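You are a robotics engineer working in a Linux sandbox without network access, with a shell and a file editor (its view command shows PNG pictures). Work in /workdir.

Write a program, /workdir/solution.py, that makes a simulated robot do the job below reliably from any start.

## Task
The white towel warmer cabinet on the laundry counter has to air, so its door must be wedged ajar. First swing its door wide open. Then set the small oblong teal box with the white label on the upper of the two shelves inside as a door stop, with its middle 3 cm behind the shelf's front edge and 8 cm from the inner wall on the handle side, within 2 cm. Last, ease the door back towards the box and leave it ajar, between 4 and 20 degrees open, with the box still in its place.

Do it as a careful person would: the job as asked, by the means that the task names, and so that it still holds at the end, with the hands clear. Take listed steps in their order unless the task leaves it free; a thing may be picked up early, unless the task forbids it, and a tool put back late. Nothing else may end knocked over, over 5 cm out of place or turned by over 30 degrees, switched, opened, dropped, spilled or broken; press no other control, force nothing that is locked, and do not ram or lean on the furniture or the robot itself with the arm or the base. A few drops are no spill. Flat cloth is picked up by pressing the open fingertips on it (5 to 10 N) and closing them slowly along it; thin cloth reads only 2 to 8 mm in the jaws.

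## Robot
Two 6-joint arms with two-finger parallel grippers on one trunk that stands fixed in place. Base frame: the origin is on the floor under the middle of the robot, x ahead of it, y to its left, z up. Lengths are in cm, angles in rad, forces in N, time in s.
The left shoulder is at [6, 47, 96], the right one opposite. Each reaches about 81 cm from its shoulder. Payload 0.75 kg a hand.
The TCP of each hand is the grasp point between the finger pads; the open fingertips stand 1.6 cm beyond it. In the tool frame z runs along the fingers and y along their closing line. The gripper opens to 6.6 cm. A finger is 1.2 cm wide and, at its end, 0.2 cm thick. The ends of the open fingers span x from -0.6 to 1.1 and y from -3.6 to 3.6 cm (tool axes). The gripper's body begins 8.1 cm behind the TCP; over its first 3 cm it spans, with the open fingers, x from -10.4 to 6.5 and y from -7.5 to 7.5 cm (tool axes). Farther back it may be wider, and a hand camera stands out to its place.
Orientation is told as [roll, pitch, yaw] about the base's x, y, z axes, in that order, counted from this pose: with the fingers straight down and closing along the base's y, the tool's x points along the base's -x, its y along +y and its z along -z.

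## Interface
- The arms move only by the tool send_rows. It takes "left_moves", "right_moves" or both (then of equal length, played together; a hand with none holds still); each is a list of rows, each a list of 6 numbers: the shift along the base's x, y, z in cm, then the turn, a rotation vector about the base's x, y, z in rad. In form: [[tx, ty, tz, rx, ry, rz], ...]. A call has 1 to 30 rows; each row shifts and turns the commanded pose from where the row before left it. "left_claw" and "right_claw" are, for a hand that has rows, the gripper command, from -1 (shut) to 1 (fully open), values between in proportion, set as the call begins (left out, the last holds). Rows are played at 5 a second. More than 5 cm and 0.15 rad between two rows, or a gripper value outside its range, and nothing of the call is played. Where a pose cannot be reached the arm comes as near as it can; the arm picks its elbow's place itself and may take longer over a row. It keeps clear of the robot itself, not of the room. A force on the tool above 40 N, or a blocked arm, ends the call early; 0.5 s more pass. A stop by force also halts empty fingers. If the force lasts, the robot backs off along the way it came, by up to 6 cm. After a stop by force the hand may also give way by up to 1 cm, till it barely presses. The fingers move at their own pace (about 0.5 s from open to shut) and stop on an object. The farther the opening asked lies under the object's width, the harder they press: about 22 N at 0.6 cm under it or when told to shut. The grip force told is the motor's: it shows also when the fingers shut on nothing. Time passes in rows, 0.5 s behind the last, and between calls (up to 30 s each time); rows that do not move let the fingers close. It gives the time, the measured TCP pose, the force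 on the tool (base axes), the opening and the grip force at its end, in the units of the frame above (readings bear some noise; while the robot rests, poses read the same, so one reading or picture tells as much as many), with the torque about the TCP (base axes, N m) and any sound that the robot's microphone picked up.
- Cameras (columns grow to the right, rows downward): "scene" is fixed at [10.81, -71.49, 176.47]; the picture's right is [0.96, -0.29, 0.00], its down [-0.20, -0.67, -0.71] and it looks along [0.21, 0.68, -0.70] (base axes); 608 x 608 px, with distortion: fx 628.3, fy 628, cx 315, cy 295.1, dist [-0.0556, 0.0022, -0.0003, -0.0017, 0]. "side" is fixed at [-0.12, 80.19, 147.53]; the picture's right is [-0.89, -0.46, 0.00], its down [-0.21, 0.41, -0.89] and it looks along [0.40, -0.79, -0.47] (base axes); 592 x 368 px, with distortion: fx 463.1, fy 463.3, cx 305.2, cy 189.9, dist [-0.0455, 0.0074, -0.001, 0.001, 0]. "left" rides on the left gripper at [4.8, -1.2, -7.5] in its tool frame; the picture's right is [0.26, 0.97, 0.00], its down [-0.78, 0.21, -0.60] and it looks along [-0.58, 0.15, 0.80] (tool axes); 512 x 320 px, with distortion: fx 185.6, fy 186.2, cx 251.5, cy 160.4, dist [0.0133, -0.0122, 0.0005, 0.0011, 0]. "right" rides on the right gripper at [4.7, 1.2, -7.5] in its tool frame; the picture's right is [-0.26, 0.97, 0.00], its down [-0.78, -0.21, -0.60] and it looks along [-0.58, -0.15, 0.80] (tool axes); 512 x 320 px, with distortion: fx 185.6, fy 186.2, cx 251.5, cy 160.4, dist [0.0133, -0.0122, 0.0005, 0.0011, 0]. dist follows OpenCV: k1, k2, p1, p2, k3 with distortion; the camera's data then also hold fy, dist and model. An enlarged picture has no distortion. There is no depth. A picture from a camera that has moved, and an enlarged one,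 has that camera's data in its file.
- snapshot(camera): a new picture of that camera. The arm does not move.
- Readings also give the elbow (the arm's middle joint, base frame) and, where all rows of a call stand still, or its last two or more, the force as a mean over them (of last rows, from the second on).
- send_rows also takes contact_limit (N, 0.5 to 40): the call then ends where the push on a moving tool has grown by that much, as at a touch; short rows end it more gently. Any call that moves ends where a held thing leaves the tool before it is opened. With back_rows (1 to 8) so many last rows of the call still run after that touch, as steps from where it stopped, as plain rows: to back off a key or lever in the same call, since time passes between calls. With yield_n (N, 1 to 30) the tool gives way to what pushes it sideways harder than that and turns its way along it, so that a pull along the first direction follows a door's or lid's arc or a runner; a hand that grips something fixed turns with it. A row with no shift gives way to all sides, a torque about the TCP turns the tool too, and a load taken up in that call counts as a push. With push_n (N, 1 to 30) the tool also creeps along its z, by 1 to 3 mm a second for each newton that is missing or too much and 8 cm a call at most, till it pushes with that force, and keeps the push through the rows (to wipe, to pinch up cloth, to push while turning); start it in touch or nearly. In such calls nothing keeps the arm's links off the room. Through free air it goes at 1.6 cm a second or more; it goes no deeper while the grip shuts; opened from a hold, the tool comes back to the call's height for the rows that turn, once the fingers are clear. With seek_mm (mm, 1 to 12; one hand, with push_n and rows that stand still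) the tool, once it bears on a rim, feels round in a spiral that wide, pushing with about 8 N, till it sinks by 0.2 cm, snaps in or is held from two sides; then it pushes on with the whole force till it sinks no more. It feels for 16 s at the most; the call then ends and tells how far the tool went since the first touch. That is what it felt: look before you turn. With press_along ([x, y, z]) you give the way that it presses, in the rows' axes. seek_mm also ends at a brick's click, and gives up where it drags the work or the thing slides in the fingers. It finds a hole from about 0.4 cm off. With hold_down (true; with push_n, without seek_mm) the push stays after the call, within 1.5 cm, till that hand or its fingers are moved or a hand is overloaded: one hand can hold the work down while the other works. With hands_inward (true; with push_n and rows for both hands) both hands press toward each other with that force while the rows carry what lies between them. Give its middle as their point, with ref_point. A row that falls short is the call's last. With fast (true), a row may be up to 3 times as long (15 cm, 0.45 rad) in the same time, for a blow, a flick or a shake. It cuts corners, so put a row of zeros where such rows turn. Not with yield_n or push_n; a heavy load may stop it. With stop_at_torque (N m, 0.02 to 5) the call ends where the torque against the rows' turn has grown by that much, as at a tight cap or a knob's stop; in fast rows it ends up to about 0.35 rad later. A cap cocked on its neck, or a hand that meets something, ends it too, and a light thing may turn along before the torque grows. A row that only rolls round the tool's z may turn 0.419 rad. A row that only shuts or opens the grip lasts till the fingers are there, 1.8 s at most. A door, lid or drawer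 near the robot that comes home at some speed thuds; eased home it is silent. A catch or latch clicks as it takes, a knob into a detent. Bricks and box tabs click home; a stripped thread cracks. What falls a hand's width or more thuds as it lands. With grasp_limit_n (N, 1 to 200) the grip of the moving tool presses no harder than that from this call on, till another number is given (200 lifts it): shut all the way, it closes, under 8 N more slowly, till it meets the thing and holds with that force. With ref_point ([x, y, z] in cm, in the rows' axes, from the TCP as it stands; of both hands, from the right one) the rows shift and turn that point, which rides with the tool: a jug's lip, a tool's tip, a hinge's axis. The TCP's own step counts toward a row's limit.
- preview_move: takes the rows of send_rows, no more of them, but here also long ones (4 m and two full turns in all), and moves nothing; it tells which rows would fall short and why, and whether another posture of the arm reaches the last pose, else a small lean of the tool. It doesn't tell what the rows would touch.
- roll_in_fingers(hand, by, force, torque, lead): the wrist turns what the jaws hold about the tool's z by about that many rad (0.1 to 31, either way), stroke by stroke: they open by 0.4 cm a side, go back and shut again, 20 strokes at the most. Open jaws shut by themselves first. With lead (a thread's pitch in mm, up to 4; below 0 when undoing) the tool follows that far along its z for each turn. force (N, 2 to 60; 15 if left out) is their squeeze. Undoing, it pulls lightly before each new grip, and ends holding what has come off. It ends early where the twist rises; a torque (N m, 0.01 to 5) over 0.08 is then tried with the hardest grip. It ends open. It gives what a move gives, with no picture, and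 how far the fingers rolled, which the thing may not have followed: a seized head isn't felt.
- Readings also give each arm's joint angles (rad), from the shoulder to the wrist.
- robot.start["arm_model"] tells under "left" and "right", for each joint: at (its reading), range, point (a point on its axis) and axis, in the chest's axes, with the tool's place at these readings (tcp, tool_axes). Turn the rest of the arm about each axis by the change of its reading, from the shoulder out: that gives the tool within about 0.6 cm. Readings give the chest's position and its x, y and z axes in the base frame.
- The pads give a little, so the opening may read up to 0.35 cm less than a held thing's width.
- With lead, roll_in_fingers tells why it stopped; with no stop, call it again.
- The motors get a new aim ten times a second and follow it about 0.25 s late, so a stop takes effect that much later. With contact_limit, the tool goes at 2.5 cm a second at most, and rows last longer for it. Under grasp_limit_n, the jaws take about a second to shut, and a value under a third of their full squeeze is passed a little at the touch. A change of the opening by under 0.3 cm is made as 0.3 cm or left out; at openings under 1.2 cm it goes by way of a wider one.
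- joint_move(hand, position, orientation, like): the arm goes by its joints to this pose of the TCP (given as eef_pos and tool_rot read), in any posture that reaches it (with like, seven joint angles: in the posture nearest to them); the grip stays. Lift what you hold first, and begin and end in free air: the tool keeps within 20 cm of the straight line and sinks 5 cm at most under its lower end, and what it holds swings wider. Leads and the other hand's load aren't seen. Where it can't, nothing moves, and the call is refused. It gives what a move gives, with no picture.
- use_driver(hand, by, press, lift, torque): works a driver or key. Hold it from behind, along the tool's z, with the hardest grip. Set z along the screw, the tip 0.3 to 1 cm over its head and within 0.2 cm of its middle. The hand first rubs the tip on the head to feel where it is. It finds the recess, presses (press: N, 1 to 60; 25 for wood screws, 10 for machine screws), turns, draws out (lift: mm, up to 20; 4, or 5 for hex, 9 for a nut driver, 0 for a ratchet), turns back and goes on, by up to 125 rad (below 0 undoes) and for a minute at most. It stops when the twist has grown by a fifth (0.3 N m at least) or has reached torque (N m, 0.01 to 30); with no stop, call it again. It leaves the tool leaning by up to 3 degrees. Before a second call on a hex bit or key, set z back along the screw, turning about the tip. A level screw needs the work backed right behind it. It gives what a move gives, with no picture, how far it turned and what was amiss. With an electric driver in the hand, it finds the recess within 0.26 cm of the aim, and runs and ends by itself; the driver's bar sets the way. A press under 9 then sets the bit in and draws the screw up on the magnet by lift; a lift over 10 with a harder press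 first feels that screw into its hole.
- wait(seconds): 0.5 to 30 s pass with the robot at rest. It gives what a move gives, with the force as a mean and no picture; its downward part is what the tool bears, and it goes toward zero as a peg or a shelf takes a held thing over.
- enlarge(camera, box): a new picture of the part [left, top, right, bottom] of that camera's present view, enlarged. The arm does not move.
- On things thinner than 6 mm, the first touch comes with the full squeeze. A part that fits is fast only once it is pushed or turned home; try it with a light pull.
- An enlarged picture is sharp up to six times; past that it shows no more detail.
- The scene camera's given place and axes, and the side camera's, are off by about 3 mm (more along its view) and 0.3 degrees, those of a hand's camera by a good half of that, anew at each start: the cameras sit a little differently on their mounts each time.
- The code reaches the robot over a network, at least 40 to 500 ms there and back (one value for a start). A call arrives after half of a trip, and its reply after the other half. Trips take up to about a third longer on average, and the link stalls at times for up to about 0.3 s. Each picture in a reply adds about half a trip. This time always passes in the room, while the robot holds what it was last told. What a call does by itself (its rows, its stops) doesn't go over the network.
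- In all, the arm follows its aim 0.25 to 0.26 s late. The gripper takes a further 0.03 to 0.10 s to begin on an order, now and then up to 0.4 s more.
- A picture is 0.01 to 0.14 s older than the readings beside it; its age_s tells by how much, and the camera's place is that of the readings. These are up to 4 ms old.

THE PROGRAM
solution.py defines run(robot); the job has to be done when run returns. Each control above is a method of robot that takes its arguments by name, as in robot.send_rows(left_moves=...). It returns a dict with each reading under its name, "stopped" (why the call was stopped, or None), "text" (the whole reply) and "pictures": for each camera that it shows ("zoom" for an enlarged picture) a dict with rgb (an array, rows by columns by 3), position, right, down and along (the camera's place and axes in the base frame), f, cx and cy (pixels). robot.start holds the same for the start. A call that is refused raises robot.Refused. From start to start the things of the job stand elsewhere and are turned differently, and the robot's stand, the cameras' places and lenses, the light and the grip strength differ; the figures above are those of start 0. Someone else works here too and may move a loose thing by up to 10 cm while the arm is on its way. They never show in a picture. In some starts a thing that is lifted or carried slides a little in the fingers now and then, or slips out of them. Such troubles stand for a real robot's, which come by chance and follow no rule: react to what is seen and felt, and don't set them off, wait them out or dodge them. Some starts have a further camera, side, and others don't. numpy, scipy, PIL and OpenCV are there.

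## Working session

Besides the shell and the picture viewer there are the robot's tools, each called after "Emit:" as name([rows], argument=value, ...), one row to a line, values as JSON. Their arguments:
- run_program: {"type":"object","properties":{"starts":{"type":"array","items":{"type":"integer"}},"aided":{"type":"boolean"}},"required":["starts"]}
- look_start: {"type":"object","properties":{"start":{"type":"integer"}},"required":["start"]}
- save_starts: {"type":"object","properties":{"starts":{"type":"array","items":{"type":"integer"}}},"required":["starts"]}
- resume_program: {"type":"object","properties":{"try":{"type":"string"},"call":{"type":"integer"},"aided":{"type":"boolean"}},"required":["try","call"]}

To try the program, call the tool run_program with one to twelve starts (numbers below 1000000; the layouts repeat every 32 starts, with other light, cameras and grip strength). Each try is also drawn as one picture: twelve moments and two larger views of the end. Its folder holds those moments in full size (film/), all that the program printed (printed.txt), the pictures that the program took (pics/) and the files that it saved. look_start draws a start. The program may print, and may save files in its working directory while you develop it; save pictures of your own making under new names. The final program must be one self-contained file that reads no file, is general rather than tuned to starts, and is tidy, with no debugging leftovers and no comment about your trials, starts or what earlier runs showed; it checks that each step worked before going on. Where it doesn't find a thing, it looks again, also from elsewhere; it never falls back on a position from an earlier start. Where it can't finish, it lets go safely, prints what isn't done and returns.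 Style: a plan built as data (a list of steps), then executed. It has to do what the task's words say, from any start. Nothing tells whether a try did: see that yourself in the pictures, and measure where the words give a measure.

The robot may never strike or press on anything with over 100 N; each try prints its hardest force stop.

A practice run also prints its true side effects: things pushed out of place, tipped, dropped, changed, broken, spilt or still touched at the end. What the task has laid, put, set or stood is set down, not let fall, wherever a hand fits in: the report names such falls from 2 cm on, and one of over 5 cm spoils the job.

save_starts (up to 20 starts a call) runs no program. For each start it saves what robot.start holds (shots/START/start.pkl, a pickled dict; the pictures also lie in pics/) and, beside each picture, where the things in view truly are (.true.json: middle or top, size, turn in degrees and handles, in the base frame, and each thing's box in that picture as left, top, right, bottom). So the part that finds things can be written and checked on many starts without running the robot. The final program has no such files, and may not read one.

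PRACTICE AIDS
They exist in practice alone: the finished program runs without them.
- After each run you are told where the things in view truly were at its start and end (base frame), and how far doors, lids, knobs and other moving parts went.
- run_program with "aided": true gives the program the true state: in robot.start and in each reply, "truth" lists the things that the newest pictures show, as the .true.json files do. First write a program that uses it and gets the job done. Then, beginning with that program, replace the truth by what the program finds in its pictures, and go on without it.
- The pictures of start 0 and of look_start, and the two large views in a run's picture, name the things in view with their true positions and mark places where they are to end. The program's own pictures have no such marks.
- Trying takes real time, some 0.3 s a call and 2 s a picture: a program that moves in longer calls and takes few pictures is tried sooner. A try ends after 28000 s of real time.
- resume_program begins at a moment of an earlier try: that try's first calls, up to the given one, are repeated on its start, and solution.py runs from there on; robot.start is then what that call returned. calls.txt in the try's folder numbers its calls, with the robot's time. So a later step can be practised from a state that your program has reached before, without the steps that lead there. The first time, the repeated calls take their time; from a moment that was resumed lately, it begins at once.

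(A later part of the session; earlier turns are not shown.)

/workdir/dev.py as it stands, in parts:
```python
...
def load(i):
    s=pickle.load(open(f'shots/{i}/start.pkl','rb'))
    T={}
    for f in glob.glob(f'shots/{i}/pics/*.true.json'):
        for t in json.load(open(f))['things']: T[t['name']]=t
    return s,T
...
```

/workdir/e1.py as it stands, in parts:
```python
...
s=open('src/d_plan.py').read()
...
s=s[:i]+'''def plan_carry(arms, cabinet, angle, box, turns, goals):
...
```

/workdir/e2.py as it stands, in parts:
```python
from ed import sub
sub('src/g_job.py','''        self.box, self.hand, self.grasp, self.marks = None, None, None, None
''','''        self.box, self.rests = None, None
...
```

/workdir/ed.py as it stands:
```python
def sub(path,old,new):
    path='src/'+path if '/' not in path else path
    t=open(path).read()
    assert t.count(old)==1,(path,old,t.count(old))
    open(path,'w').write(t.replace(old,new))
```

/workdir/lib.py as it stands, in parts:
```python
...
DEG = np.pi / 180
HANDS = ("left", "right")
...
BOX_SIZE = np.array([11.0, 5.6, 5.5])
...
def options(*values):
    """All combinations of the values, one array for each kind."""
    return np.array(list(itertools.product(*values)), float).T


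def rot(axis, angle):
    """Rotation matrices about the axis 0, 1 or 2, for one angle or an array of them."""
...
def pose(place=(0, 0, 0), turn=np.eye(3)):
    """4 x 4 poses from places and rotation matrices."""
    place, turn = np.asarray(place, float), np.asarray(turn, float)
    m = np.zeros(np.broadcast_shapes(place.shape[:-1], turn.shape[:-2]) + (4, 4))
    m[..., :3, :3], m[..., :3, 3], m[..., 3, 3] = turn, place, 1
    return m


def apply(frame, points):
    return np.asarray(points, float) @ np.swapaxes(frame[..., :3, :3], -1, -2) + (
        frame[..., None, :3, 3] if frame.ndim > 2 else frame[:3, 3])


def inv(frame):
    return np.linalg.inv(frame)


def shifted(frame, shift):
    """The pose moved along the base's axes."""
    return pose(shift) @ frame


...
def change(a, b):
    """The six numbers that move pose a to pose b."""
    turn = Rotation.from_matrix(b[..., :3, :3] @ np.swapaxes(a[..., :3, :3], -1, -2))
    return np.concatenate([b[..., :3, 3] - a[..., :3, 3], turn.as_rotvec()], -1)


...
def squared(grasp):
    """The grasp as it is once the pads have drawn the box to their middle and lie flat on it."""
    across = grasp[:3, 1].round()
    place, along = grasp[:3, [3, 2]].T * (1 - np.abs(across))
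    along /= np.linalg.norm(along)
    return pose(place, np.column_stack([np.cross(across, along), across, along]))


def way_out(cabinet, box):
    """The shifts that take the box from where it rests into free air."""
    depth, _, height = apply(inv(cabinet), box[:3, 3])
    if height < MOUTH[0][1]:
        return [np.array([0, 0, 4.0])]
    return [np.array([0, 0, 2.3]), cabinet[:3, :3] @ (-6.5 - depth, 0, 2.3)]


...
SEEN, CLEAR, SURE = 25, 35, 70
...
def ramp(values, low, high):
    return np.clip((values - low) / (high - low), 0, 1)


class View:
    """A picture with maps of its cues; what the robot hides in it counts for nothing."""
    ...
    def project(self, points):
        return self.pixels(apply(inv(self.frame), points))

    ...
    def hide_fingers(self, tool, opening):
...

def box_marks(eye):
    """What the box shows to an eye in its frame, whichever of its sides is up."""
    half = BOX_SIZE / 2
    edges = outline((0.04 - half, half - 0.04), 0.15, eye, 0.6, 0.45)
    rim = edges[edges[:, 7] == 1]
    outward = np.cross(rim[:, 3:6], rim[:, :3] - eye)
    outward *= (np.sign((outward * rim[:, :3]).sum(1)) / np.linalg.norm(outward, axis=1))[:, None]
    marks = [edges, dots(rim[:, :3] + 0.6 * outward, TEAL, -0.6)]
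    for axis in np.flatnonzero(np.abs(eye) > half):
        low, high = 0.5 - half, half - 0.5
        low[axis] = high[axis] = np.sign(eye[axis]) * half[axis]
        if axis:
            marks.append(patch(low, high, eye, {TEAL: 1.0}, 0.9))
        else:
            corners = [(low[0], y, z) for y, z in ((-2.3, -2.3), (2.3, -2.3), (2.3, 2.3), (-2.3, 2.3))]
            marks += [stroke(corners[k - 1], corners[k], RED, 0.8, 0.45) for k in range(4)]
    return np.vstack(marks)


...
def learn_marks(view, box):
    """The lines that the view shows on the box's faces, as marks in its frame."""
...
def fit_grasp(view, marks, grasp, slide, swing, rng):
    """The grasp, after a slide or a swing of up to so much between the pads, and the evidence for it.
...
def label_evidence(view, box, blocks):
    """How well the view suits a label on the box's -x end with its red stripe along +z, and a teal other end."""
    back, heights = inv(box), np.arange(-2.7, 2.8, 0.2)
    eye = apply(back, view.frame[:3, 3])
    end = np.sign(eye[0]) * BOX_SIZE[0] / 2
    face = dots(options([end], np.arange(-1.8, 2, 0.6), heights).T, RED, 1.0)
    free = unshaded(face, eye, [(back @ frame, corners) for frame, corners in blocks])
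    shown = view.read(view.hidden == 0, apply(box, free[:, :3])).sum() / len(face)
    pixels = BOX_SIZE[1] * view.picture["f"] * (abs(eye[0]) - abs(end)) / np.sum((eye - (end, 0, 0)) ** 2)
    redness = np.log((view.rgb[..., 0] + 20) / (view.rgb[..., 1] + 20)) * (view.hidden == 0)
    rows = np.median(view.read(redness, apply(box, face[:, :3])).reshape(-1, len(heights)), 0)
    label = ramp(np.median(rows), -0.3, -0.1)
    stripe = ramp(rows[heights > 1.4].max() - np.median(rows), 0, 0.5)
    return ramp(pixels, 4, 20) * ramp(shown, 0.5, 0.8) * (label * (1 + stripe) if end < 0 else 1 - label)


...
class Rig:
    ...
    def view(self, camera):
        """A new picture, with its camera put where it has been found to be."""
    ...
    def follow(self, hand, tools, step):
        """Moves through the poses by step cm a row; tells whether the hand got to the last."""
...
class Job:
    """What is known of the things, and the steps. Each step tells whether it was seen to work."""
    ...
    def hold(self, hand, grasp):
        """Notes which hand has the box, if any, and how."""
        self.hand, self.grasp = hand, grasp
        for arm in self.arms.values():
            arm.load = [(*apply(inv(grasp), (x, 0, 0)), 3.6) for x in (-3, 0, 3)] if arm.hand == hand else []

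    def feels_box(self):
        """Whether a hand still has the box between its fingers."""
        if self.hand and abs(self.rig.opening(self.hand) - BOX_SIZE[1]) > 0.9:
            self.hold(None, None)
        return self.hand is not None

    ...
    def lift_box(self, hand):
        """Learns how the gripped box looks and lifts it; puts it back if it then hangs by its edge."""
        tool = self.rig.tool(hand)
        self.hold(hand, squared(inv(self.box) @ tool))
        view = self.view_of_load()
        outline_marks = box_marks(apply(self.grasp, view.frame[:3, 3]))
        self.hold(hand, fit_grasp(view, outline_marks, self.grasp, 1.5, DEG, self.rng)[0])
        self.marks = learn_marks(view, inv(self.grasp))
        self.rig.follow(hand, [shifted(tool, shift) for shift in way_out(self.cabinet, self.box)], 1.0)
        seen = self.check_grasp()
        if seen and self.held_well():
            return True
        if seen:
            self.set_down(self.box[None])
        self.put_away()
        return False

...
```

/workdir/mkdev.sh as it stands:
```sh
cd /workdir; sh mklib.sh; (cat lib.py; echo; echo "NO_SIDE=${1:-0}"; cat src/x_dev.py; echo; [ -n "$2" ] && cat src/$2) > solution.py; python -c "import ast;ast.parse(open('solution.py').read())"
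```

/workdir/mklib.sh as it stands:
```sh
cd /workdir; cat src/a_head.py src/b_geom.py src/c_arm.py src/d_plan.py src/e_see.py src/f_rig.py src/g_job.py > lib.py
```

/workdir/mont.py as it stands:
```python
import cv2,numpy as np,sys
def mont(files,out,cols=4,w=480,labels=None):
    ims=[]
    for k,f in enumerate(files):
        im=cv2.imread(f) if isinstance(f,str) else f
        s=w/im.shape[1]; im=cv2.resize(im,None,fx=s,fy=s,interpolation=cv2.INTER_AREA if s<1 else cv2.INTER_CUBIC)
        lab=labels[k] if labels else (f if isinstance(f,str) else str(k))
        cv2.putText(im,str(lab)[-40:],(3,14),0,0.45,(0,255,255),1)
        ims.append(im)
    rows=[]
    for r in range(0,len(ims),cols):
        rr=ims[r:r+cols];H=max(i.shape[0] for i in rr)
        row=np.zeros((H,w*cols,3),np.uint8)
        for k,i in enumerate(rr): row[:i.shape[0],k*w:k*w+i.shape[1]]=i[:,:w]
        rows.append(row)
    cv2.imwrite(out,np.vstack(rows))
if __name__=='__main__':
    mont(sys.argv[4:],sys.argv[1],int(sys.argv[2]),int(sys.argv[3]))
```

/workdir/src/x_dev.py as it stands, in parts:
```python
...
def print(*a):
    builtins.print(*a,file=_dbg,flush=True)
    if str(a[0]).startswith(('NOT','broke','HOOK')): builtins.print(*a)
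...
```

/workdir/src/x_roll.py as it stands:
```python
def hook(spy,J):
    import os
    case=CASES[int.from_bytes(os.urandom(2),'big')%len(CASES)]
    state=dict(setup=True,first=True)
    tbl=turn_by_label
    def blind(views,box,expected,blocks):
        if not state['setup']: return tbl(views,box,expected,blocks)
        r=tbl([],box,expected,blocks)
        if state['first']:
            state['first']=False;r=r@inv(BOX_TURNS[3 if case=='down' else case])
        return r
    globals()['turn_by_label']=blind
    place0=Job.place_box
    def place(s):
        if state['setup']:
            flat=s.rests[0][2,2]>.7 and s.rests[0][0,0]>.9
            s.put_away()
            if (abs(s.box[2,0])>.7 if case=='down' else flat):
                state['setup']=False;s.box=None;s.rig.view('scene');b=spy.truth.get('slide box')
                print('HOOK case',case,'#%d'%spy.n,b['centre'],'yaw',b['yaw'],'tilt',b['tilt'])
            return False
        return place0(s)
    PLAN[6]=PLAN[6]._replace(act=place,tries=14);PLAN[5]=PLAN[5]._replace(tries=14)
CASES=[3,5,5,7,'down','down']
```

```bash
cd /workdir && echo 4006; sed -n '/HOOK/,$p' runs/055_start4006/debug.txt | grep -E "plan pick|label|  box #|search|look #" | head -24 | cut -c1-170; echo 4009; grep -E "plan pick|  box #|held|did not" runs/055_start4009/debug.txt | sed -n 10,44p | cut -c1-150; echo 4008;  grep -E "plan pick|held|did not" runs/055_start4008/debug.txt | sed -n 1,52p | cut -c1-150
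```

```text
4006
  search box #94 (array([ 45.91, -24.53,  83.59]), 1, 0) merit 121 ([45.8, -24.8, 83.8], -90.0, 179)
  label top+000 -> top+001 [0.15 0.39 0.17 0.38 0.22 0.39 0.22 0.38]
  plan pick 2.2 top+001 right [-3.6  0.  -0.2] dip 30 rests 20 top+000
  look #96 [ 0.26 -0.25  0.15] [-0.8 -0.4 -0.5] merit 79
  box #96 [ 46.11 -24.15  83.45] yaw -0.2 pitch 0.4 merit 75 traced 1.00 ([45.8, -24.8, 83.8], -90.0, 179)
  label top-000 -> top+180 [1. 0. 1. 0. 1. 0. 1. 0.]
  search box #99 (array([ 46.03, -24.49,  83.34]), 0, 0) merit 124 ([45.8, -24.8, 83.8], -90.0, 179)
  label top+180 -> top-180 [0 0 0 0 0 0 0 0]
  plan pick 2.4 top-180 right [ 2.2 -0.  -0.2] dip 75 rests 18 top+000
  look #101 [-0.18 -0.13  0.01] [ 0.2 -0.1 -0.2] merit 44
  box #101 [ 45.82 -24.22  83.4 ] yaw 179.7 pitch 0.2 merit 134 traced 1.00 ([45.8, -24.8, 83.8], -90.0, 179)
  label top+180 -> top+180 [0.36 0.47 0.37 0.6  0.36 0.7  0.37 0.61]
  look #103 [-0.92 -0.27  0.45] [ 0.1 -0.4  0.1] merit 46
  box #103 [ 45.82 -24.31  83.49] yaw 179.5 pitch -0.1 merit 129 traced 1.00 ([45.8, -24.8, 83.8], -90.0, 179)
  label top+180 -> back-000 [0.88 0.41 0.8  0.41 0.59 0.41 0.81 0.41]
  search box #106 (array([ 46.06, -24.19,  83.41]), -1, 0) merit 100 ([45.8, -24.8, 83.8], -90.0, 179)
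  label back-000 -> back-001 [0 0 0 0 0 0 0 0]
  plan pick 2.2 back-001 right [-2.2  0.   0.2] dip 40 rests 31 Sup-180
  look #108 [-0.09 -0.34  0.22] [-0.2 -0.1  0.5] merit 87
  box #108 [ 45.99 -24.36  83.4 ] yaw -0.3 pitch 0.2 merit 105 traced 1.00 ([45.8, -24.8, 83.8], -90.0, 179)
  label back-000 -> top+180 [1. 0. 1. 0. 1. 0. 1. 0.]
  search box #111 (array([ 46.03, -24.27,  83.44]), 180, 0) merit 136 ([45.8, -24.8, 83.8], -90.0, 179)
  label top+180 -> top+180 [0 0 0 0 0 0 0 0]
  plan pick 2.4 top+180 right [ 2.2 -0.  -0.2] dip 75 rests 18 top+000
4009
  held #62 [ 3.17  0.72 -0.  ] dip 75.9 -> [46.34 16.8  86.15] yaw 9.6 pitch -1.3 merit 38 ([46.2, 16.5, 86.3], 98.0, 1)
did not work: set the box on the upper shelf
  plan pick 2.2 side+008 left [-3.6  0.2 -0. ] dip 35 rests 14 Sup+180
  box #73 [46.04 16.85 83.62] yaw 7.8 pitch -0.0 merit 80 traced 1.00 ([45.9, 16.8, 83.7], 99.0, 0)
  box #75 [45.94 16.86 83.6 ] yaw 8.0 pitch 0.7 merit 82 traced 1.00 ([45.9, 16.8, 83.7], 99.0, 0)
  box #77 [45.94 16.89 83.61] yaw 8.1 pitch 0.4 merit 57 traced 1.00 ([45.9, 16.8, 83.7], 99.0, 0)
  box #79 [46.   16.9  83.66] yaw 8.4 pitch 0.2 merit 59 traced 1.00 ([45.9, 16.8, 83.7], 99.0, 0)
  held #83 [-3.63  0.16 -0.  ] dip 35.3 -> [46.09 16.86 83.62] yaw 8.7 pitch 0.2 merit 15 ([45.9, 16.7, 83.8], 99.0, 0)
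  held #85 [-3.62 -2.21  0.  ] dip 36.3 -> [45.71 17.15 83.64] yaw 8.8 pitch 1.5 merit 14 ([45.6, 17.1, 83.8], 99.0, 0)
  held #86 [-5.02  3.33 -0.  ] dip 36.3 -> [47.19 17.24 89.26] yaw 8.8 pitch 0.2 merit 12 ([45.6, 17.1, 83.8], 99.0, 0)
did not work: pick up the box
  plan pick 2.3 side+007 left [-2.2  0.2 -0. ] dip 41 rests 13 Sup+180
  box #93 [46.4  16.18 83.74] yaw 7.0 pitch 0.6 merit 92 traced 1.00 ([46.2, 16.3, 83.7], 97.0, 0)
  box #95 [46.53 16.31 83.77] yaw 7.4 pitch 0.6 merit 97 traced 1.00 ([46.2, 16.3, 83.7], 97.0, 0)
  box #97 [46.58 16.32 83.71] yaw 7.7 pitch 0.4 merit 81 traced 1.00 ([46.2, 16.3, 83.7], 97.0, 0)
  held #101 [-2.4   0.17 -0.  ] dip 40.3 -> [46.89 16.29 83.68] yaw 7.4 pitch 0.4 merit 16 ([46.3, 16.3, 83.8], 97.0, 0)
  held #103 [-2.39  0.21  0.  ] dip 41.5 -> [46.63 16.45 85.64] yaw 7.2 pitch 1.0 merit 16 ([46.1, 16.5, 85.6], 97.0, 2)
  held #104 [-2.43  0.32  0.  ] dip 41.5 -> [46.68 16.45 85.75] yaw 7.2 pitch 1.0 merit 16 ([46.1, 16.5, 85.7], 97.0, 2)
did not work: pick up the box
  plan pick 2.2 side+010 left [-2.2  0.2 -0. ] dip 41 rests 13 Sup+180
  box #111 [46.93 16.32 83.75] yaw 10.8 pitch 0.7 merit 92 traced 1.00 ([46.7, 16.3, 83.7], 101.0, 0)
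  box #113 [47.11 16.13 83.82] yaw 10.6 pitch 0.4 merit 96 traced 1.00 ([46.7, 16.3, 83.7], 101.0, 0)
  box #115 [47.17 16.15 83.79] yaw 10.7 pitch 0.3 merit 82 traced 1.00 ([46.7, 16.3, 83.7], 101.0, 0)
  held #119 [-2.33  0.19 -0.  ] dip 40.3 -> [47.48 16.05 83.75] yaw 10.6 pitch 0.3 merit 17 ([46.9, 16.3, 83.8], 100.0, 0)
  held #121 [-2.33  0.19 -0.  ] dip 41.4 -> [47.23 16.41 85.62] yaw 10.5 pitch 1.4 merit 18 ([46.6, 16.6, 85.6], 100.0, 2)
  held #122 [-2.35  0.29  0.  ] dip 41.4 -> [47.26 16.42 85.71] yaw 10.5 pitch 1.7 merit 18 ([46.7, 16.6, 85.7], 100.0, 2)
did not work: pick up the box
  plan pick 2.3 side+013 left [-3.   0.2 -0. ] dip 41 rests 13 Sup+180
  box #129 [47.25 15.79 83.71] yaw 13.5 pitch 0.4 merit 91 traced 1.00 ([46.8, 16.1, 83.7], 103.0, 0)
  box #131 [47.37 15.82 83.75] yaw 13.5 pitch -0.1 merit 95 traced 1.00 ([46.8, 16.1, 83.7], 103.0, 0)
  box #133 [47.48 15.84 83.85] yaw 13.6 pitch 0.0 merit 76 traced 1.00 ([46.8, 16.1, 83.7], 103.0, 0)
  held #137 [-3.15  0.19 -0.  ] dip 40.4 -> [47.83 15.71 83.69] yaw 13.6 pitch 0.3 merit 16 ([46.9, 16.0, 83.8], 104.0, 0)
  held #139 [-2.88 -1.49  0.  ] dip 41.2 -> [47.24 15.95 83.95] yaw 13.5 pitch 3.4 merit 12 ([46.7, 16.3, 83.8], 103.0, 0)
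  held #140 [-3.17 -1.77  0.  ] dip 41.2 -> [47.58 16.03 83.77] yaw 13.4 pitch 1.3 merit 10 ([46.7, 16.3, 83.8], 103.0, 0)
did not work: pick up the box
4008
  plan pick 2.3 side+180 left [ 3.6  0.2 -0. ] dip 30 rests 84 top+044
  held #49 [ 3.51  0.51 -0.  ] dip 29.8 -> [50.24 -2.96 83.95] yaw 178.9 pitch -0.1 merit 25 ([49.2, -2.8, 83.8], -90.0, 0)
  held #51 [ 3.48  0.5  -0.  ] dip 31.0 -> [49.98 -2.95 85.05] yaw 178.2 pitch -1.3 merit 56 ([49.0, -2.7, 85.0], -91.0, 2)
  held #52 [3.49 0.54 0.  ] dip 31.0 -> [49.99 -2.95 85.09] yaw 178.2 pitch -1.4 merit 56 ([49.0, -2.7, 85.0], -91.0, 2)
  held #57 [ 3.44  0.5  -0.  ] dip 29.4 -> [51.76  8.26 88.13] yaw 179.2 pitch 0.6 merit 56 ([50.8, 8.4, 87.9], -90.0, 1)
  held #59 [ 3.48  0.47 -0.  ] dip 30.0 -> [51.75  8.47 84.62] yaw 179.3 pitch 0.1 merit 53 ([50.7, 8.5, 84.4], -90.0, 1)
did not work: set the box on the upper shelf
  plan pick 2.5 side+179 left [ 3.6  0.2 -0. ] dip 89 rests 36 top-001
  held #79 [ 3.86 -0.92 -0.  ] dip 88.8 -> [51.77  7.88 84.13] yaw 179.1 pitch 0.5 merit 94 ([51.0, 8.2, 83.9], -90.0, 0)
  held #81 [ 3.88 -0.93  0.  ] dip 88.7 -> [51.53  7.98 86.13] yaw 179.1 pitch -0.9 merit 49 ([50.8, 8.4, 85.9], -90.0, 2)
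  held #82 [ 3.89 -0.85  0.  ] dip 88.7 -> [51.56  7.98 86.22] yaw 179.1 pitch -0.8 merit 48 ([50.8, 8.4, 86.0], -89.0, 2)
did not work: set the box on the upper shelf
  plan pick 2.3 side-176 left [ 3.6  0.2 -0. ] dip 89 rests 36 top-001
  held #97 [ 3.7  -0.29 -0.  ] dip 89.1 -> [52.15  8.   84.01] yaw -175.8 pitch -0.4 merit 88 ([51.3, 8.3, 83.8], -85.0, 0)
  held #99 [ 3.7  -0.29 -0.  ] dip 87.8 -> [51.76  8.25 85.62] yaw -176.1 pitch -2.0 merit 48 ([50.9, 8.6, 85.3], -85.0, 2)
  held #100 [ 3.72 -0.21 -0.  ] dip 87.8 -> [51.78  8.25 85.7 ] yaw -176.1 pitch -2.0 merit 49 ([50.9, 8.6, 85.4], -85.0, 2)
  held #106 [ 3.89 -0.16 -0.  ] dip 88.9 -> [51.77 16.5  87.58] yaw 4.2 pitch 0.2 merit 31 ([51.0, 16.8, 87.2], 95.0, 1)
  held #108 [ 3.93 -0.32 -0.  ] dip 89.1 -> [52.12 16.25 86.09] yaw 4.4 pitch -1.1 merit 32 ([51.4, 16.6, 85.6], 95.0, 1)
did not work: set the box on the upper shelf
  plan pick 2.2 side+006 left [-2.2  0.2 -0. ] dip 40 rests 10 Sup+179
did not work: pick up the box
  plan pick 1.9 top+007 left [-3.6  0.   0.6] dip 35 rests 20 top-001
  held #136 [-3.55  0.    0.55] dip 34.3 -> [57.68  8.21 84.04] yaw 6.1 pitch -0.1 merit 20 ([56.8, 8.5, 83.8], 97.0, 0)
  held #138 [-3.54  0.    0.53] dip 35.9 -> [57.35  8.49 85.05] yaw 5.9 pitch 1.2 merit 57 ([56.4, 8.8, 84.8], 97.0, 2)
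  held #139 [-3.6   0.    0.43] dip 35.9 -> [57.41  8.49 85.13] yaw 5.9 pitch 1.4 merit 56 ([56.5, 8.8, 84.9], 97.0, 2)
  held #143 [-3.51 -0.    0.59] dip 34.3 -> [51.58  0.2  88.11] yaw -0.8 pitch -0.3 merit 59 ([50.7, 0.5, 87.9], 90.0, 1)
  held #145 [-3.53 -0.    0.56] dip 34.3 -> [51.71  0.23 85.97] yaw -0.8 pitch -0.6 merit 57 ([50.8, 0.4, 85.8], 90.0, 1)
did not work: set the box on the upper shelf
  plan pick 2.2 top-000 left [-3.6  0.  -0.2] dip 30 rests 20 top-001
  held #163 [-3.52  0.   -0.4 ] dip 30.4 -> [51.82  0.18 84.04] yaw -0.9 pitch 0.4 merit 18 ([51.0, 0.4, 83.7], 90.0, 0)
  held #165 [-3.55 -0.   -0.42] dip 31.5 -> [51.68  0.34 85.36] yaw -1.1 pitch 1.0 merit 44 ([50.9, 0.7, 85.0], 90.0, 2)
  held #166 [-3.56 -0.   -0.47] dip 31.5 -> [51.69  0.34 85.41] yaw -1.1 pitch 0.9 merit 44 ([50.9, 0.7, 85.1], 90.0, 2)
  held #168 [-3.5   0.   -0.44] dip 30.9 -> [51.74  0.33 87.39] yaw -0.7 pitch -0.1 merit 42 ([51.0, 0.6, 87.1], 90.0, 1)
did not work: set the box on the upper shelf
  plan pick 2.4 top-001 left [-3.6  0.  -0.2] dip 30 rests 20 top-001
  held #185 [-3.5   0.   -0.42] dip 30.4 -> [51.58  0.4  84.02] yaw -1.2 pitch 0.4 merit 18 ([50.8, 0.6, 83.8], 90.0, 0)
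  held #187 [-3.51 -0.   -0.42] dip 31.7 -> [51.42  0.63 85.13] yaw -1.4 pitch 1.3 merit 47 ([50.7, 0.9, 84.9], 90.0, 2)
  held #188 [-3.54 -0.   -0.52] dip 31.7 -> [51.45  0.63 85.24] yaw -1.4 pitch 1.2 merit 49 ([50.7, 0.9, 85.0], 90.0, 2)
  held #190 [-3.53 -0.   -0.45] dip 30.7 -> [51.71  0.24 87.57] yaw -1.0 pitch -0.5 merit 45 ([51.0, 0.6, 87.3], 91.0, 0)
did not work: set the box on the upper shelf
  plan pick 2.2 top+001 left [-3.6  0.  -0.2] dip 30 rests 20 top-001
  held #207 [-3.6   0.   -0.44] dip 30.4 -> [51.8   0.28 84.13] yaw -0.2 pitch 0.4 merit 18 ([51.0, 0.6, 83.7], 92.0, 0)
  held #209 [-3.62 -0.   -0.47] dip 31.7 -> [51.72  0.45 85.47] yaw -0.4 pitch 1.3 merit 44 ([50.9, 0.7, 85.2], 91.0, 2)
  held #210 [-3.65 -0.   -0.5 ] dip 31.7 -> [51.74  0.44 85.57] yaw -0.5 pitch 0.3 merit 45 ([50.9, 0.7, 85.2], 91.0, 2)
  held #212 [-3.57 -0.   -0.43] dip 31.5 -> [51.67  0.28 87.43] yaw -0.5 pitch 0.2 merit 44 ([50.9, 0.5, 87.0], 91.0, 1)
did not work: set the box on the upper shelf
  plan pick 2.2 top+001 left [-3.6  0.  -0.2] dip 30 rests 20 top-001
  held #229 [-3.43  0.   -0.55] dip 30.5 -> [51.7   0.42 84.14] yaw -0.1 pitch 0.4 merit 17 ([51.0, 0.7, 83.8], 92.0, 0)
  held #231 [-3.47  0.   -0.53] dip 31.7 -> [51.56  0.68 85.16] yaw -0.2 pitch 0.6 merit 45 ([50.9, 1.0, 84.8], 91.0, 2)
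  held #232 [-3.49  0.   -0.64] dip 31.7 -> [51.58  0.68 85.28] yaw -0.2 pitch 0.2 merit 45 ([50.9, 1.0, 84.9], 91.0, 2)
  held #234 [-3.46 -0.   -0.54] dip 31.7 -> [51.77  0.24 87.85] yaw -0.5 pitch 0.3 merit 42 ([51.0, 0.6, 87.3], 91.0, 1)
did not work: set the box on the upper shelf
```

```bash
cd /workdir && cat showlog.py
```

```text
import pickle,sys,cv2
from mont import mont
L=pickle.load(open(sys.argv[1]+'/log.pkl','rb'));cams=sys.argv[2].split(',');tags=sys.argv[5].split(',') if len(sys.argv)>5 else None
ims=[];lab=[]
for k,e in enumerate(L):
    for c,p in e['pics'].items():
        if (c in cams or ('hand' in cams and c in('left','right'))) and (not tags or e['tag'] in tags): ims.append(p['rgb'][:,:,::-1].copy());lab.append(f"{k} {e['tag']} {c}")
mont(ims,'v/a.png',int(sys.argv[3]),int(sys.argv[4]),lab)
```

```bash
cd /workdir && cat > l3.py <<'E'
import pickle,sys,lib
from lib import *
from mont import mont
ims=[];lab=[]
for a in sys.argv[1:]:
    d,ns=a.split(':');log=pickle.load(open(f'runs/{d}/log.pkl','rb'))
    for e in log:
        if str(e['n']) in ns.split(','):
            rgb=cv2.imdecode(e['pic']['rgb'],1);v=View(dict(e['pic'],rgb=rgb));im=cv2.resize(rgb[:,:,::-1].copy(),None,fx=2,fy=2)
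            for kind,frame,box,_,m in e['fits']:
                if kind=='box':
                    v.frame=frame;uv=v.project(apply(box,options(*[(-h,h) for h in BOX_SIZE/2]).T))[0]
                    for p in uv: cv2.circle(im,tuple(int(x) for x in (2*p).clip(-9999,9999)),4,(0,255,255),-1)
            ims.append(im);lab.append(f"{d} {e['n']}")
mont(ims,'v/m.png',4,480,lab)
E
python l3.py 055_start4006:96,101,103,108 055_start4009:83,85,101,103,57,62,119,121 055_start4008:79,81,163,165
```

```text
(no output)
```

View /workdir/v/m.png

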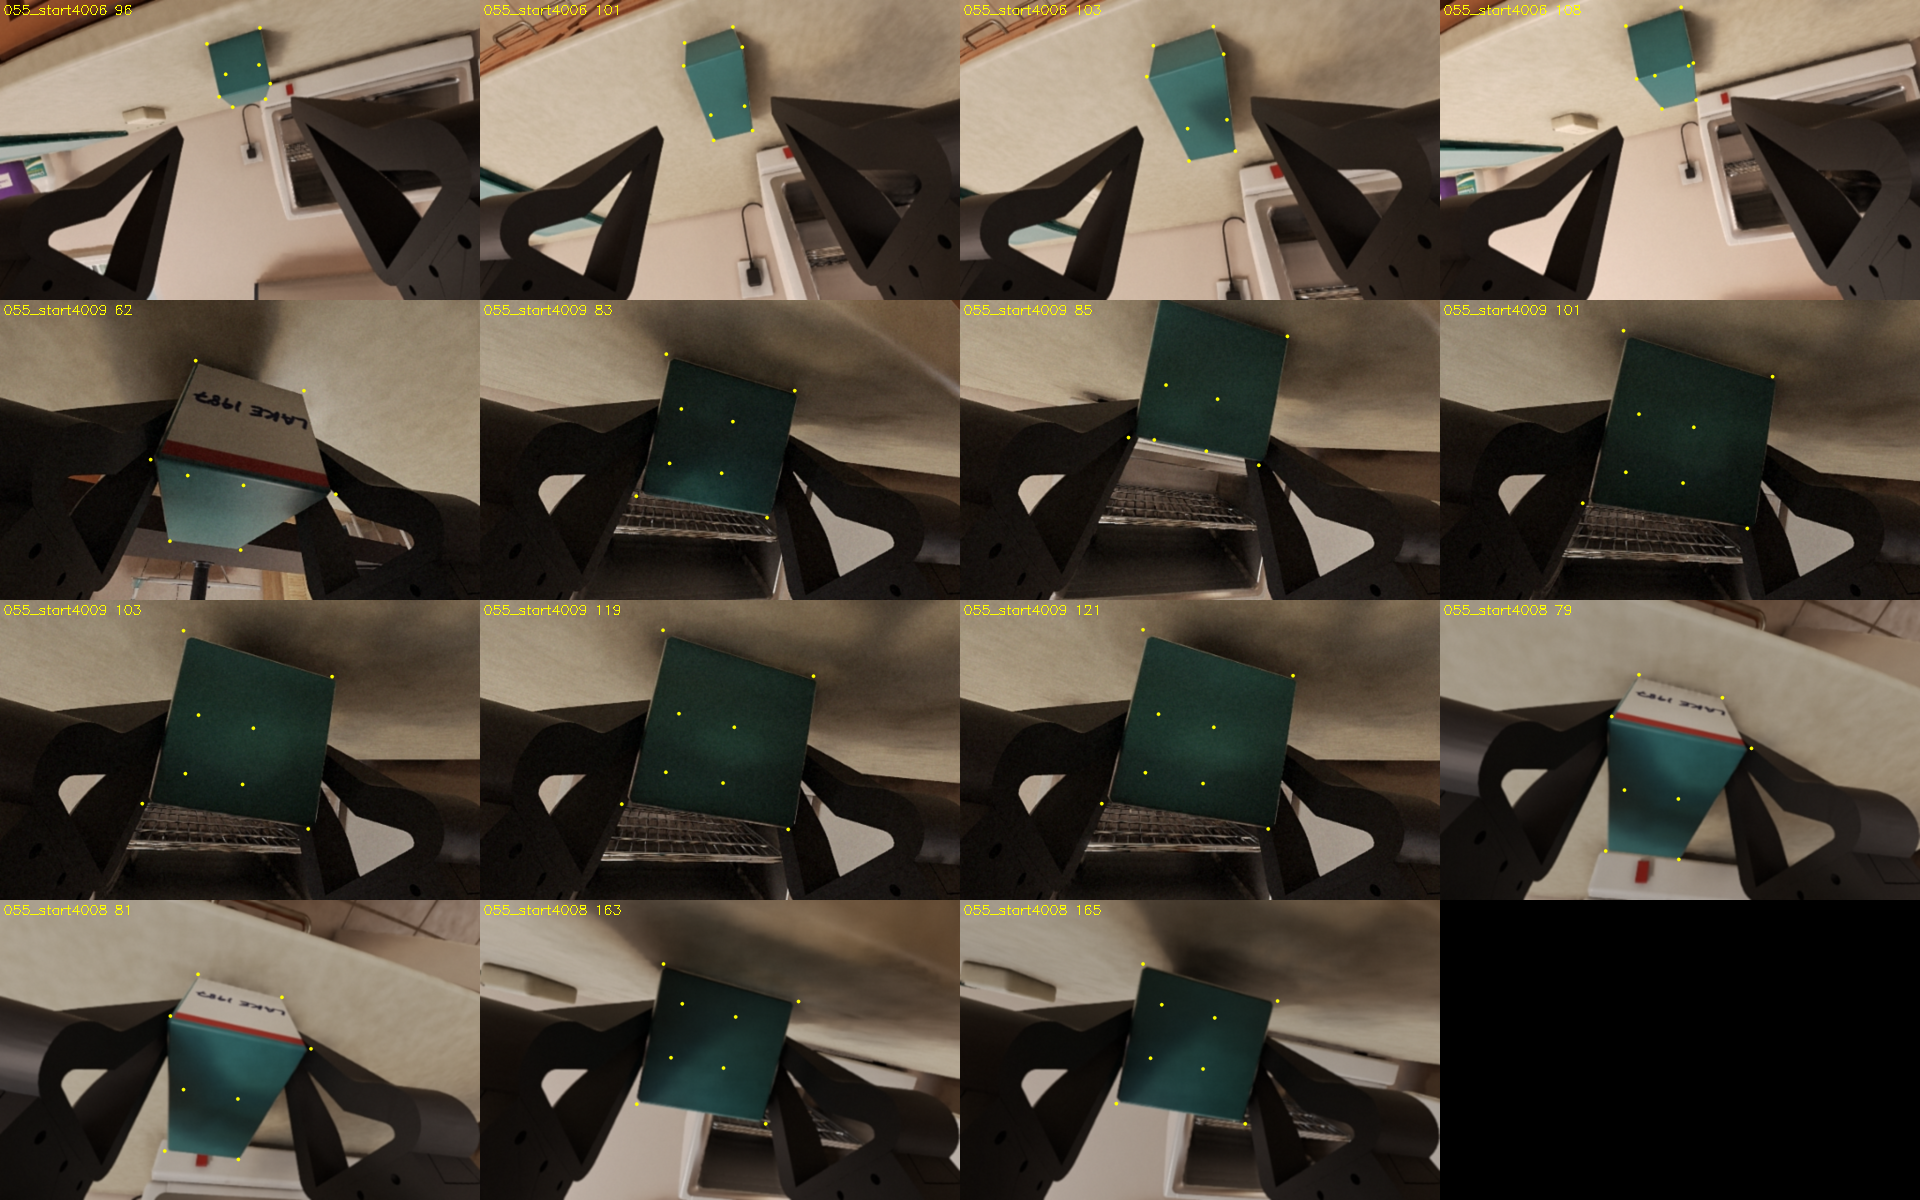

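```bash
cd /workdir && cat > l4.py <<'E'
import pickle,glob,sys,lib
from lib import *
from multiprocessing import Pool
def mk(e,frame):
    v=View(dict(e['pic'],rgb=cv2.imdecode(e['pic']['rgb'],1)));own=v.frame;v.frame=frame;cam=e['cam']
    if cam in HANDS:
        r=e['reading'];roll,pitch,yaw=r[cam+'_tool_rot']
        read=pose(r[cam+'_eef_pos'],rot(2,yaw)@rot(1,pitch)@rot(0,roll)@rot(1,np.pi))
        v.hide_fingers(frame@inv(own)@read,r[cam+'_grip_width'])
    return v
def one(f):
    out=[]
    try: log=pickle.load(open(f,'rb'))
    except Exception: return out
    for e in log:
        for kind,frame,box,_,merit in e['fits']:
            if kind!='box' or merit<SEEN or np.linalg.norm(frame[:3,3])<20: continue
            t=e['truth'].get('slide box')
            if not t or np.linalg.norm(np.array(t['centre'])-box[:3,3])>2.5: continue
            v=mk(e,frame);eye=apply(inv(box),frame[:3,3]);end=np.sign(eye[0])*5.5
            px=5.6*v.picture['f']*(abs(eye[0])-5.5)/np.sum((eye-(end,0,0))**2)
            pts=apply(box,options([end],np.arange(-1.8,2,.6),np.arange(-1.8,2,.6)).T)
            if px<8 or v.read(v.hidden==0,pts).mean()<.8: continue
            c=np.median(v.read(np.moveaxis(v.rgb,2,0),pts),1)
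            out.append((f[5:-8],e['n'],e['cam'],px,*c,np.percentile(v.rgb.mean(2),90)))
    return out
if __name__=='__main__':
    with Pool(2) as p: res=sum(p.map(one,sorted(glob.glob('runs/0[2-5]*/log.pkl'))),[])
    pickle.dump(res,open('l4.pkl','wb'))
    a=np.array([r[3:] for r in res]);red=np.log((a[:,1]+20)/(a[:,2]+20));hand=np.array([r[2] in HANDS for r in res])
    bins=np.arange(-.7,.45,.05)
    for b,h,x in zip(bins,np.histogram(red[hand],bins)[0],np.histogram(red[~hand],bins)[0]): print('%5.2f hand %4d fixed %4d'%(b,h,x))
    for r,x in zip(res,red):
        if -.16<x<.02 and r[2] in HANDS: print(r[:3],np.round(r[3:]),'%.2f'%x)
E
OMP_NUM_THREADS=1 python l4.py | head -70
```

```text
-0.70 hand    0 fixed    0
-0.65 hand    0 fixed    0
-0.60 hand    0 fixed    0
-0.55 hand    0 fixed    2
-0.50 hand    9 fixed    3
-0.45 hand   76 fixed   14
-0.40 hand   34 fixed    3
-0.35 hand   10 fixed   27
-0.30 hand    4 fixed   35
-0.25 hand    7 fixed    8
-0.20 hand   16 fixed    4
-0.15 hand    2 fixed    2
-0.10 hand    0 fixed    0
-0.05 hand    0 fixed    3
 0.00 hand   63 fixed   31
 0.05 hand  601 fixed  225
 0.10 hand  277 fixed  148
 0.15 hand   33 fixed   20
 0.20 hand    4 fixed    1
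 0.25 hand    0 fixed    1
 0.30 hand    0 fixed    4
 0.35 hand    0 fixed    0
('024_start2031', 38, 'right') [ 43. 254. 252. 217. 250.] 0.01
('024_start2031', 61, 'right') [ 36. 254. 254. 254. 248.] 0.00
('024_start2032', 66, 'right') [ 36. 255. 255. 239. 232.] 0.00
('025_start2041', 62, 'right') [ 37. 177. 175. 171. 163.] 0.01
('030_start4001', 119, 'right') [ 17.  27.  34.  32. 165.] -0.14
('055_start4001', 102, 'right') [ 15.  96. 116. 103. 174.] -0.15
('055_start4001', 114, 'right') [ 13. 107. 126. 111. 190.] -0.14
```

```bash
cd /workdir && python - <<'E'
from ed import sub
sub('e_see.py','ramp(np.median(rows), -0.3, -0.1)','ramp(np.median(rows), -0.12, -0.02)')
sub('e_see.py','''def box_marks(eye):
    """What the box shows to an eye in its frame, whichever of its sides is up."""''','''def box_marks(eye, plain=False):
    """What the box shows to an eye in its frame, whichever side is up; with plain, the end in view has no label."""''')
sub('e_see.py','        if axis:\n','        if axis or plain:\n')
E
sh mklib.sh; cat > l5.py <<'E'
import pickle,sys,lib
from lib import *
from l4 import mk
rng=np.random.default_rng(0)
np.set_printoptions(precision=2,suppress=True)
for a in sys.argv[1:]:
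    d,ns=a.split(':');log={e['n']:e for e in pickle.load(open(f'runs/{d}/log.pkl','rb'))}
    for k,n in enumerate(map(int,ns.split(','))):
        e=log[n];_,frame,box,_,m=e['fits'][-1];v=mk(e,frame);g=inv(box)
        if k==0:
            eye=apply(g,frame[:3,3]);model=box_marks(eye,True)
            g0,m0=fit_grasp(v,model,g,1.5,DEG,rng);learned=learn_marks(v,inv(g0));print(d,n,'first',g0[:3,3],'%.0f'%m0,len(learned),'old',g[:3,3],'%.0f'%m)
            continue
        out=''
        for marks in (learned,model,np.vstack([learned,model])):
            g1,m1=fit_grasp(v,marks,g0,4.0,40*DEG,rng);c=change(g0,g1);out+='  | %s %3.0f deg m %3.0f'%(g1[:3,3],np.linalg.norm(c[3:])/DEG,m1)
        t=e['truth']['slide box'];r=e['reading'];print('   ',n,out,' true dz %.1f'%(r[e['cam']+'_eef_pos'][2]-t['centre'][2]),t['tilt'])
E
grep -E "plan pick|held" runs/055_start4000/debug.txt | cut -c1-100 | head -40; OMP_NUM_THREADS=1 python l5.py 055_start4009:83,85,86 055_start4009:101,103,104 055_start4009:119,121 055_start4009:137,139,140 055_start4008:136,138,143,145 055_start4008:163,165,168 054_start4001:143,145,149,152
```

```text
  plan pick 3.0 side+180 left [ 0.   0.2 -0. ] dip 75 rests 68 top+000
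  held #49 [-0.01  0.06  0.  ] dip 74.0 -> [44.19 -0.42 83.59] yaw -179.5 pitch -0.1 merit 69 ([44.1
  held #51 [0.   0.08 0.  ] dip 75.0 -> [43.93 -0.08 85.48] yaw -179.5 pitch -1.1 merit 46 ([43.8, -
  held #52 [-0.01  0.14 -0.  ] dip 75.0 -> [43.92 -0.08 85.54] yaw -179.5 pitch -1.1 merit 47 ([43.9
  held #58 [ 0.04 -0.33  0.  ] dip 73.6 -> [46.14 17.47 87.  ] yaw -0.0 pitch 0.8 merit 31 ([46.5, 1
  held #60 [ 0.05 -0.39  0.  ] dip 75.7 -> [46.48 17.36 85.75] yaw 0.6 pitch -1.3 merit 31 ([46.8, 1
  plan pick 2.3 side+002 left [-2.2  0.2 -0. ] dip 40 rests 18 Sup-180
  held #82 [-1.93  0.3   0.  ] dip 40.1 -> [46.92 17.14 83.74] yaw 0.1 pitch 0.0 merit 16 ([46.9, 16
  held #84 [-1.93  0.32  0.  ] dip 41.3 -> [46.77 17.3  85.78] yaw -0.2 pitch 0.9 merit 18 ([46.7, 1
  held #85 [-1.94  0.43  0.  ] dip 41.3 -> [46.78 17.29 85.91] yaw -0.2 pitch 0.2 merit 18 ([46.7, 1
  plan pick 2.4 side+004 left [-3.   0.2 -0. ] dip 40 rests 18 Sup-180
  held #100 [-2.97  0.27  0.  ] dip 39.6 -> [47.55 16.93 83.82] yaw 3.6 pitch 0.6 merit 15 ([46.9, 1
  held #102 [-2.96  0.29  0.  ] dip 41.1 -> [47.27 17.21 85.82] yaw 3.9 pitch 2.3 merit 24 ([46.6, 1
  held #103 [-2.99  0.37  0.  ] dip 41.1 -> [47.3  17.21 85.91] yaw 3.9 pitch 2.2 merit 24 ([46.7, 1
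  plan pick 2.4 side+007 left [-3.   0.2 -0. ] dip 40 rests 18 Sup-180
  held #118 [-2.81  0.2  -0.  ] dip 39.8 -> [47.41 16.55 83.85] yaw 6.5 pitch -0.3 merit 15 ([46.9, 
  held #120 [-2.81  0.32  0.  ] dip 41.0 -> [47.1  16.96 86.24] yaw 6.9 pitch 0.3 merit 22 ([46.6, 1
  held #121 [-2.8   0.35  0.  ] dip 41.0 -> [47.09 16.96 86.26] yaw 6.9 pitch 0.5 merit 22 ([46.6, 1
  plan pick 2.4 side+009 left [-3.   0.2 -0. ] dip 40 rests 18 Sup-180
  held #138 [-2.9   0.19  0.  ] dip 40.1 -> [47.16 16.44 83.86] yaw 9.0 pitch 0.7 merit 15 ([46.7, 1
  held #140 [-2.93  0.2  -0.  ] dip 41.1 -> [47.03 16.51 85.89] yaw 8.9 pitch 1.8 merit 28 ([46.5, 1
  held #141 [-2.91  0.27  0.  ] dip 41.1 -> [47.02 16.5  85.96] yaw 8.9 pitch 1.9 merit 27 ([46.6, 1
  held #148 [-2.92  0.01 -0.  ] dip 51.2 -> [46.29  1.21 89.78] yaw -154.0 pitch 89.4 merit 26 ([46.
  held #150 [-3.07  0.03 -0.  ] dip 50.5 -> [46.56  1.05 89.03] yaw -44.1 pitch 88.5 merit 26 ([46.3
  plan pick 2.4 SDN-180 left [ 3.  -0.  -0.2] dip 55 rests 108 top+045
  held #175 [ 2.51  0.   -0.25] dip 56.5 -> [46.28  1.47 86.5 ] yaw -1.6 pitch -88.5 merit 21 ([46.1
  held #177 [ 2.44 -0.   -0.26] dip 57.6 -> [46.13  2.04 87.81] yaw -32.1 pitch -86.0 merit 26 ([46.
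  held #178 [ 2.32  0.   -0.3 ] dip 57.6 -> [46.02  2.03 87.95] yaw -21.8 pitch -84.4 merit 27 ([46.
  held #183 [ 2.68 -0.   -0.14] dip 37.7 -> [46.83  1.52 87.46] yaw -179.0 pitch -8.3 merit 20 ([46.
  plan pick 2.3 top-178 left [ 2.2 -0.  -0.2] dip 75 rests 18 top+000
  held #198 [ 2.3  -0.   -0.88] dip 75.2 -> [46.65  1.25 83.95] yaw -178.4 pitch -0.2 merit 56 ([46.
  held #200 [ 2.32 -0.   -0.96] dip 76.1 -> [46.6   1.76 85.56] yaw -177.8 pitch -1.1 merit 43 ([46.
  held #201 [ 2.33 -0.   -1.04] dip 76.1 -> [46.61  1.76 85.64] yaw -177.8 pitch -1.1 merit 44 ([46.
  held #209 [ 2.44 -0.   -2.54] dip 75.6 -> [45.89 17.15 89.81] yaw 5.0 pitch -6.9 merit 38 ([45.8, 
  plan pick 2.4 side+005 left [-3.   0.2 -0. ] dip 35 rests 18 Sup-180
  held #229 [-2.95  0.34  0.  ] dip 34.3 -> [46.46 17.28 84.01] yaw 5.0 pitch -0.6 merit 17 ([45.9, 
  held #231 [-2.95  0.43  0.  ] dip 35.3 -> [46.36 17.49 86.35] yaw 5.0 pitch 0.1 merit 53 ([45.8, 1
  held #232 [-2.99  0.49  0.  ] dip 35.3 -> [46.4  17.49 86.42] yaw 5.0 pitch -0.1 merit 54 ([45.8, 
  held #239 [-3.15  0.31 -0.  ] dip 54.9 -> [46.42  1.03 90.21] yaw -88.6 pitch 87.7 merit 55 ([46.2
  held #241 [-3.23  0.3  -0.  ] dip 55.7 -> [46.41  1.07 89.36] yaw -53.0 pitch 87.5 merit 55 ([46.2
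055_start4009 83 first [-3.64  0.16 -0.  ] 45 345 old [-3.63  0.16  0.  ] 15
    85   | [-3.54 -2.17 -0.  ]   0 deg m  14  | [-3.46 -2.15 -0.  ]   0 deg m  53  | [-3.47 -2.16 -0.  ]   0 deg m  67  true dz 1.5 0
    86   | [-4.82  3.29 -0.  ]   0 deg m  12  | [-3.51 -2.11 -0.  ]   1 deg m  53  | [-3.5  -2.13 -0.  ]   0 deg m  66  true dz 1.5 0
055_start4009 101 first [-2.41  0.17 -0.  ] 43 337 old [-2.4   0.17  0.  ] 16
    103   | [-2.38  0.25  0.  ]   2 deg m  17  | [-2.38  0.18 -0.  ]   0 deg m  47  | [-2.38  0.21 -0.  ]   1 deg m  62  true dz -0.7 2
    104   | [-2.45  0.3   0.  ]   0 deg m  16  | [-2.4   0.23 -0.  ]   2 deg m  48  | [-2.43  0.3   0.  ]   0 deg m  60  true dz -0.8 2
055_start4009 119 first [-2.35  0.18 -0.  ] 46 304 old [-2.33  0.19  0.  ] 17
    121   | [-2.33  0.19 -0.  ]   0 deg m  19  | [-2.33  0.19 -0.  ]   0 deg m  48  | [-2.34  0.19 -0.  ]   0 deg m  65  true dz -0.8 2
055_start4009 137 first [-3.15  0.19 -0.  ] 43 331 old [-3.15  0.19  0.  ] 16
    139   | [-3.03 -1.64  0.  ]   1 deg m  13  | [-3.   -1.69 -0.  ]   1 deg m  48  | [-2.97 -1.65  0.  ]   1 deg m  59  true dz 1.1 0
    140   | [-3.02 -1.59  0.  ]   1 deg m  13  | [-2.94 -1.6   0.  ]   0 deg m  48  | [-2.99 -1.6   0.  ]   1 deg m  59  true dz 1.1 0
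055_start4008 136 first [-3.55  0.    0.55] 49 362 old [-3.55  0.    0.55] 20
    138   | [-3.55  0.    0.54]   0 deg m  57  | [-3.53  0.    0.55]   0 deg m  53  | [-3.55  0.    0.54]   0 deg m 106  true dz 1.2 2
    143   | [-3.52 -0.    0.6 ]   0 deg m  58  | [-3.47  0.    0.58]   1 deg m  56  | [-3.51  0.    0.59]   0 deg m 110  true dz 1.1 1
    145   | [-3.55 -0.    0.58]   0 deg m  56  | [-3.52  0.    0.57]   0 deg m  53  | [-3.54 -0.    0.57]   0 deg m 106  true dz 1.0 1
055_start4008 163 first [-3.52  0.   -0.4 ] 48 283 old [-3.52  0.   -0.4 ] 18
    165   | [-3.55 -0.   -0.42]   1 deg m  45  | [-3.52  0.   -0.4 ]   0 deg m  52  | [-3.54  0.   -0.42]   0 deg m  96  true dz 0.2 2
    168   | [-3.49  0.   -0.43]   0 deg m  41  | [-3.48  0.   -0.41]   1 deg m  51  | [-3.49  0.   -0.43]   0 deg m  91  true dz 0.1 1
054_start4001 143 first [3.59 0.   0.37] 56 224 old [ 3.59 -0.    0.37] 26
    145   | [ 3.59 -0.    0.38]   0 deg m  57  | [3.61 0.   0.39]   0 deg m  58  | [ 3.59 -0.    0.38]   0 deg m 113  true dz 0.2 2
    149   | [ 3.77 -0.    0.36]   5 deg m  48  | [3.75 0.   0.32]   4 deg m  54  | [3.8  0.   0.39]   8 deg m 104  true dz 0.4 9
    152   | [3.79 0.   0.41]   8 deg m  47  | [3.73 0.   0.35]   3 deg m  50  | [3.8  0.   0.41]   8 deg m  98  true dz -0.3 1
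```

```bash
cd /workdir && python - <<'E'
from ed import sub
sub('g_job.py','''        outline_marks = box_marks(apply(self.grasp, view.frame[:3, 3]))
        self.hold(hand, fit_grasp(view, outline_marks, self.grasp, 1.5, DEG, self.rng)[0])
        self.marks = learn_marks(view, inv(self.grasp))
''','''        eye = apply(self.grasp, view.frame[:3, 3])
        plain = eye[0] > 0
        self.marks = box_marks(eye, plain)
        self.hold(hand, fit_grasp(view, self.marks, self.grasp, 1.5, DEG, self.rng)[0])
        if not plain:
            self.marks = learn_marks(view, inv(self.grasp))
''')
sub('g_job.py','"""Learns how the gripped box looks and lifts it;','"""Learns how the gripped box\'s label looks and lifts it;')
sub('x_roll.py',"if (abs(s.box[2,0])>.7 if case=='down' else flat):","state['n']=state.get('n',0)+1\n            if state['n']>2 or (abs(s.box[2,0])>.7 if case=='down' else flat):")
sub('x_roll.py',"        if not state['setup']: return","        if not state['setup']: return")
sub('x_roll.py',"    place0=Job.place_box\n","""    bm=box_marks
    globals()['box_marks']=lambda eye,plain=False:bm(eye,plain and not state['setup'])
    lift0=Job.lift_box
    def lift(s,hand):
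        if not state['setup']: return lift0(s,hand)
        tool=s.rig.tool(hand);s.hold(hand,squared(inv(s.box)@tool))
        s.rig.follow(hand,[shifted(tool,x) for x in way_out(s.cabinet,s.box)],1.0);return s.feels_box()
    Job.lift_box=lift
    cg0=Job.check_grasp
    Job.check_grasp=lambda s:s.feels_box() if state['setup'] else cg0(s)
    place0=Job.place_box
""")
E
sh mkdev.sh 0 x_roll.py; awk 'length>120' lib.py
```

```text
(no output)
```

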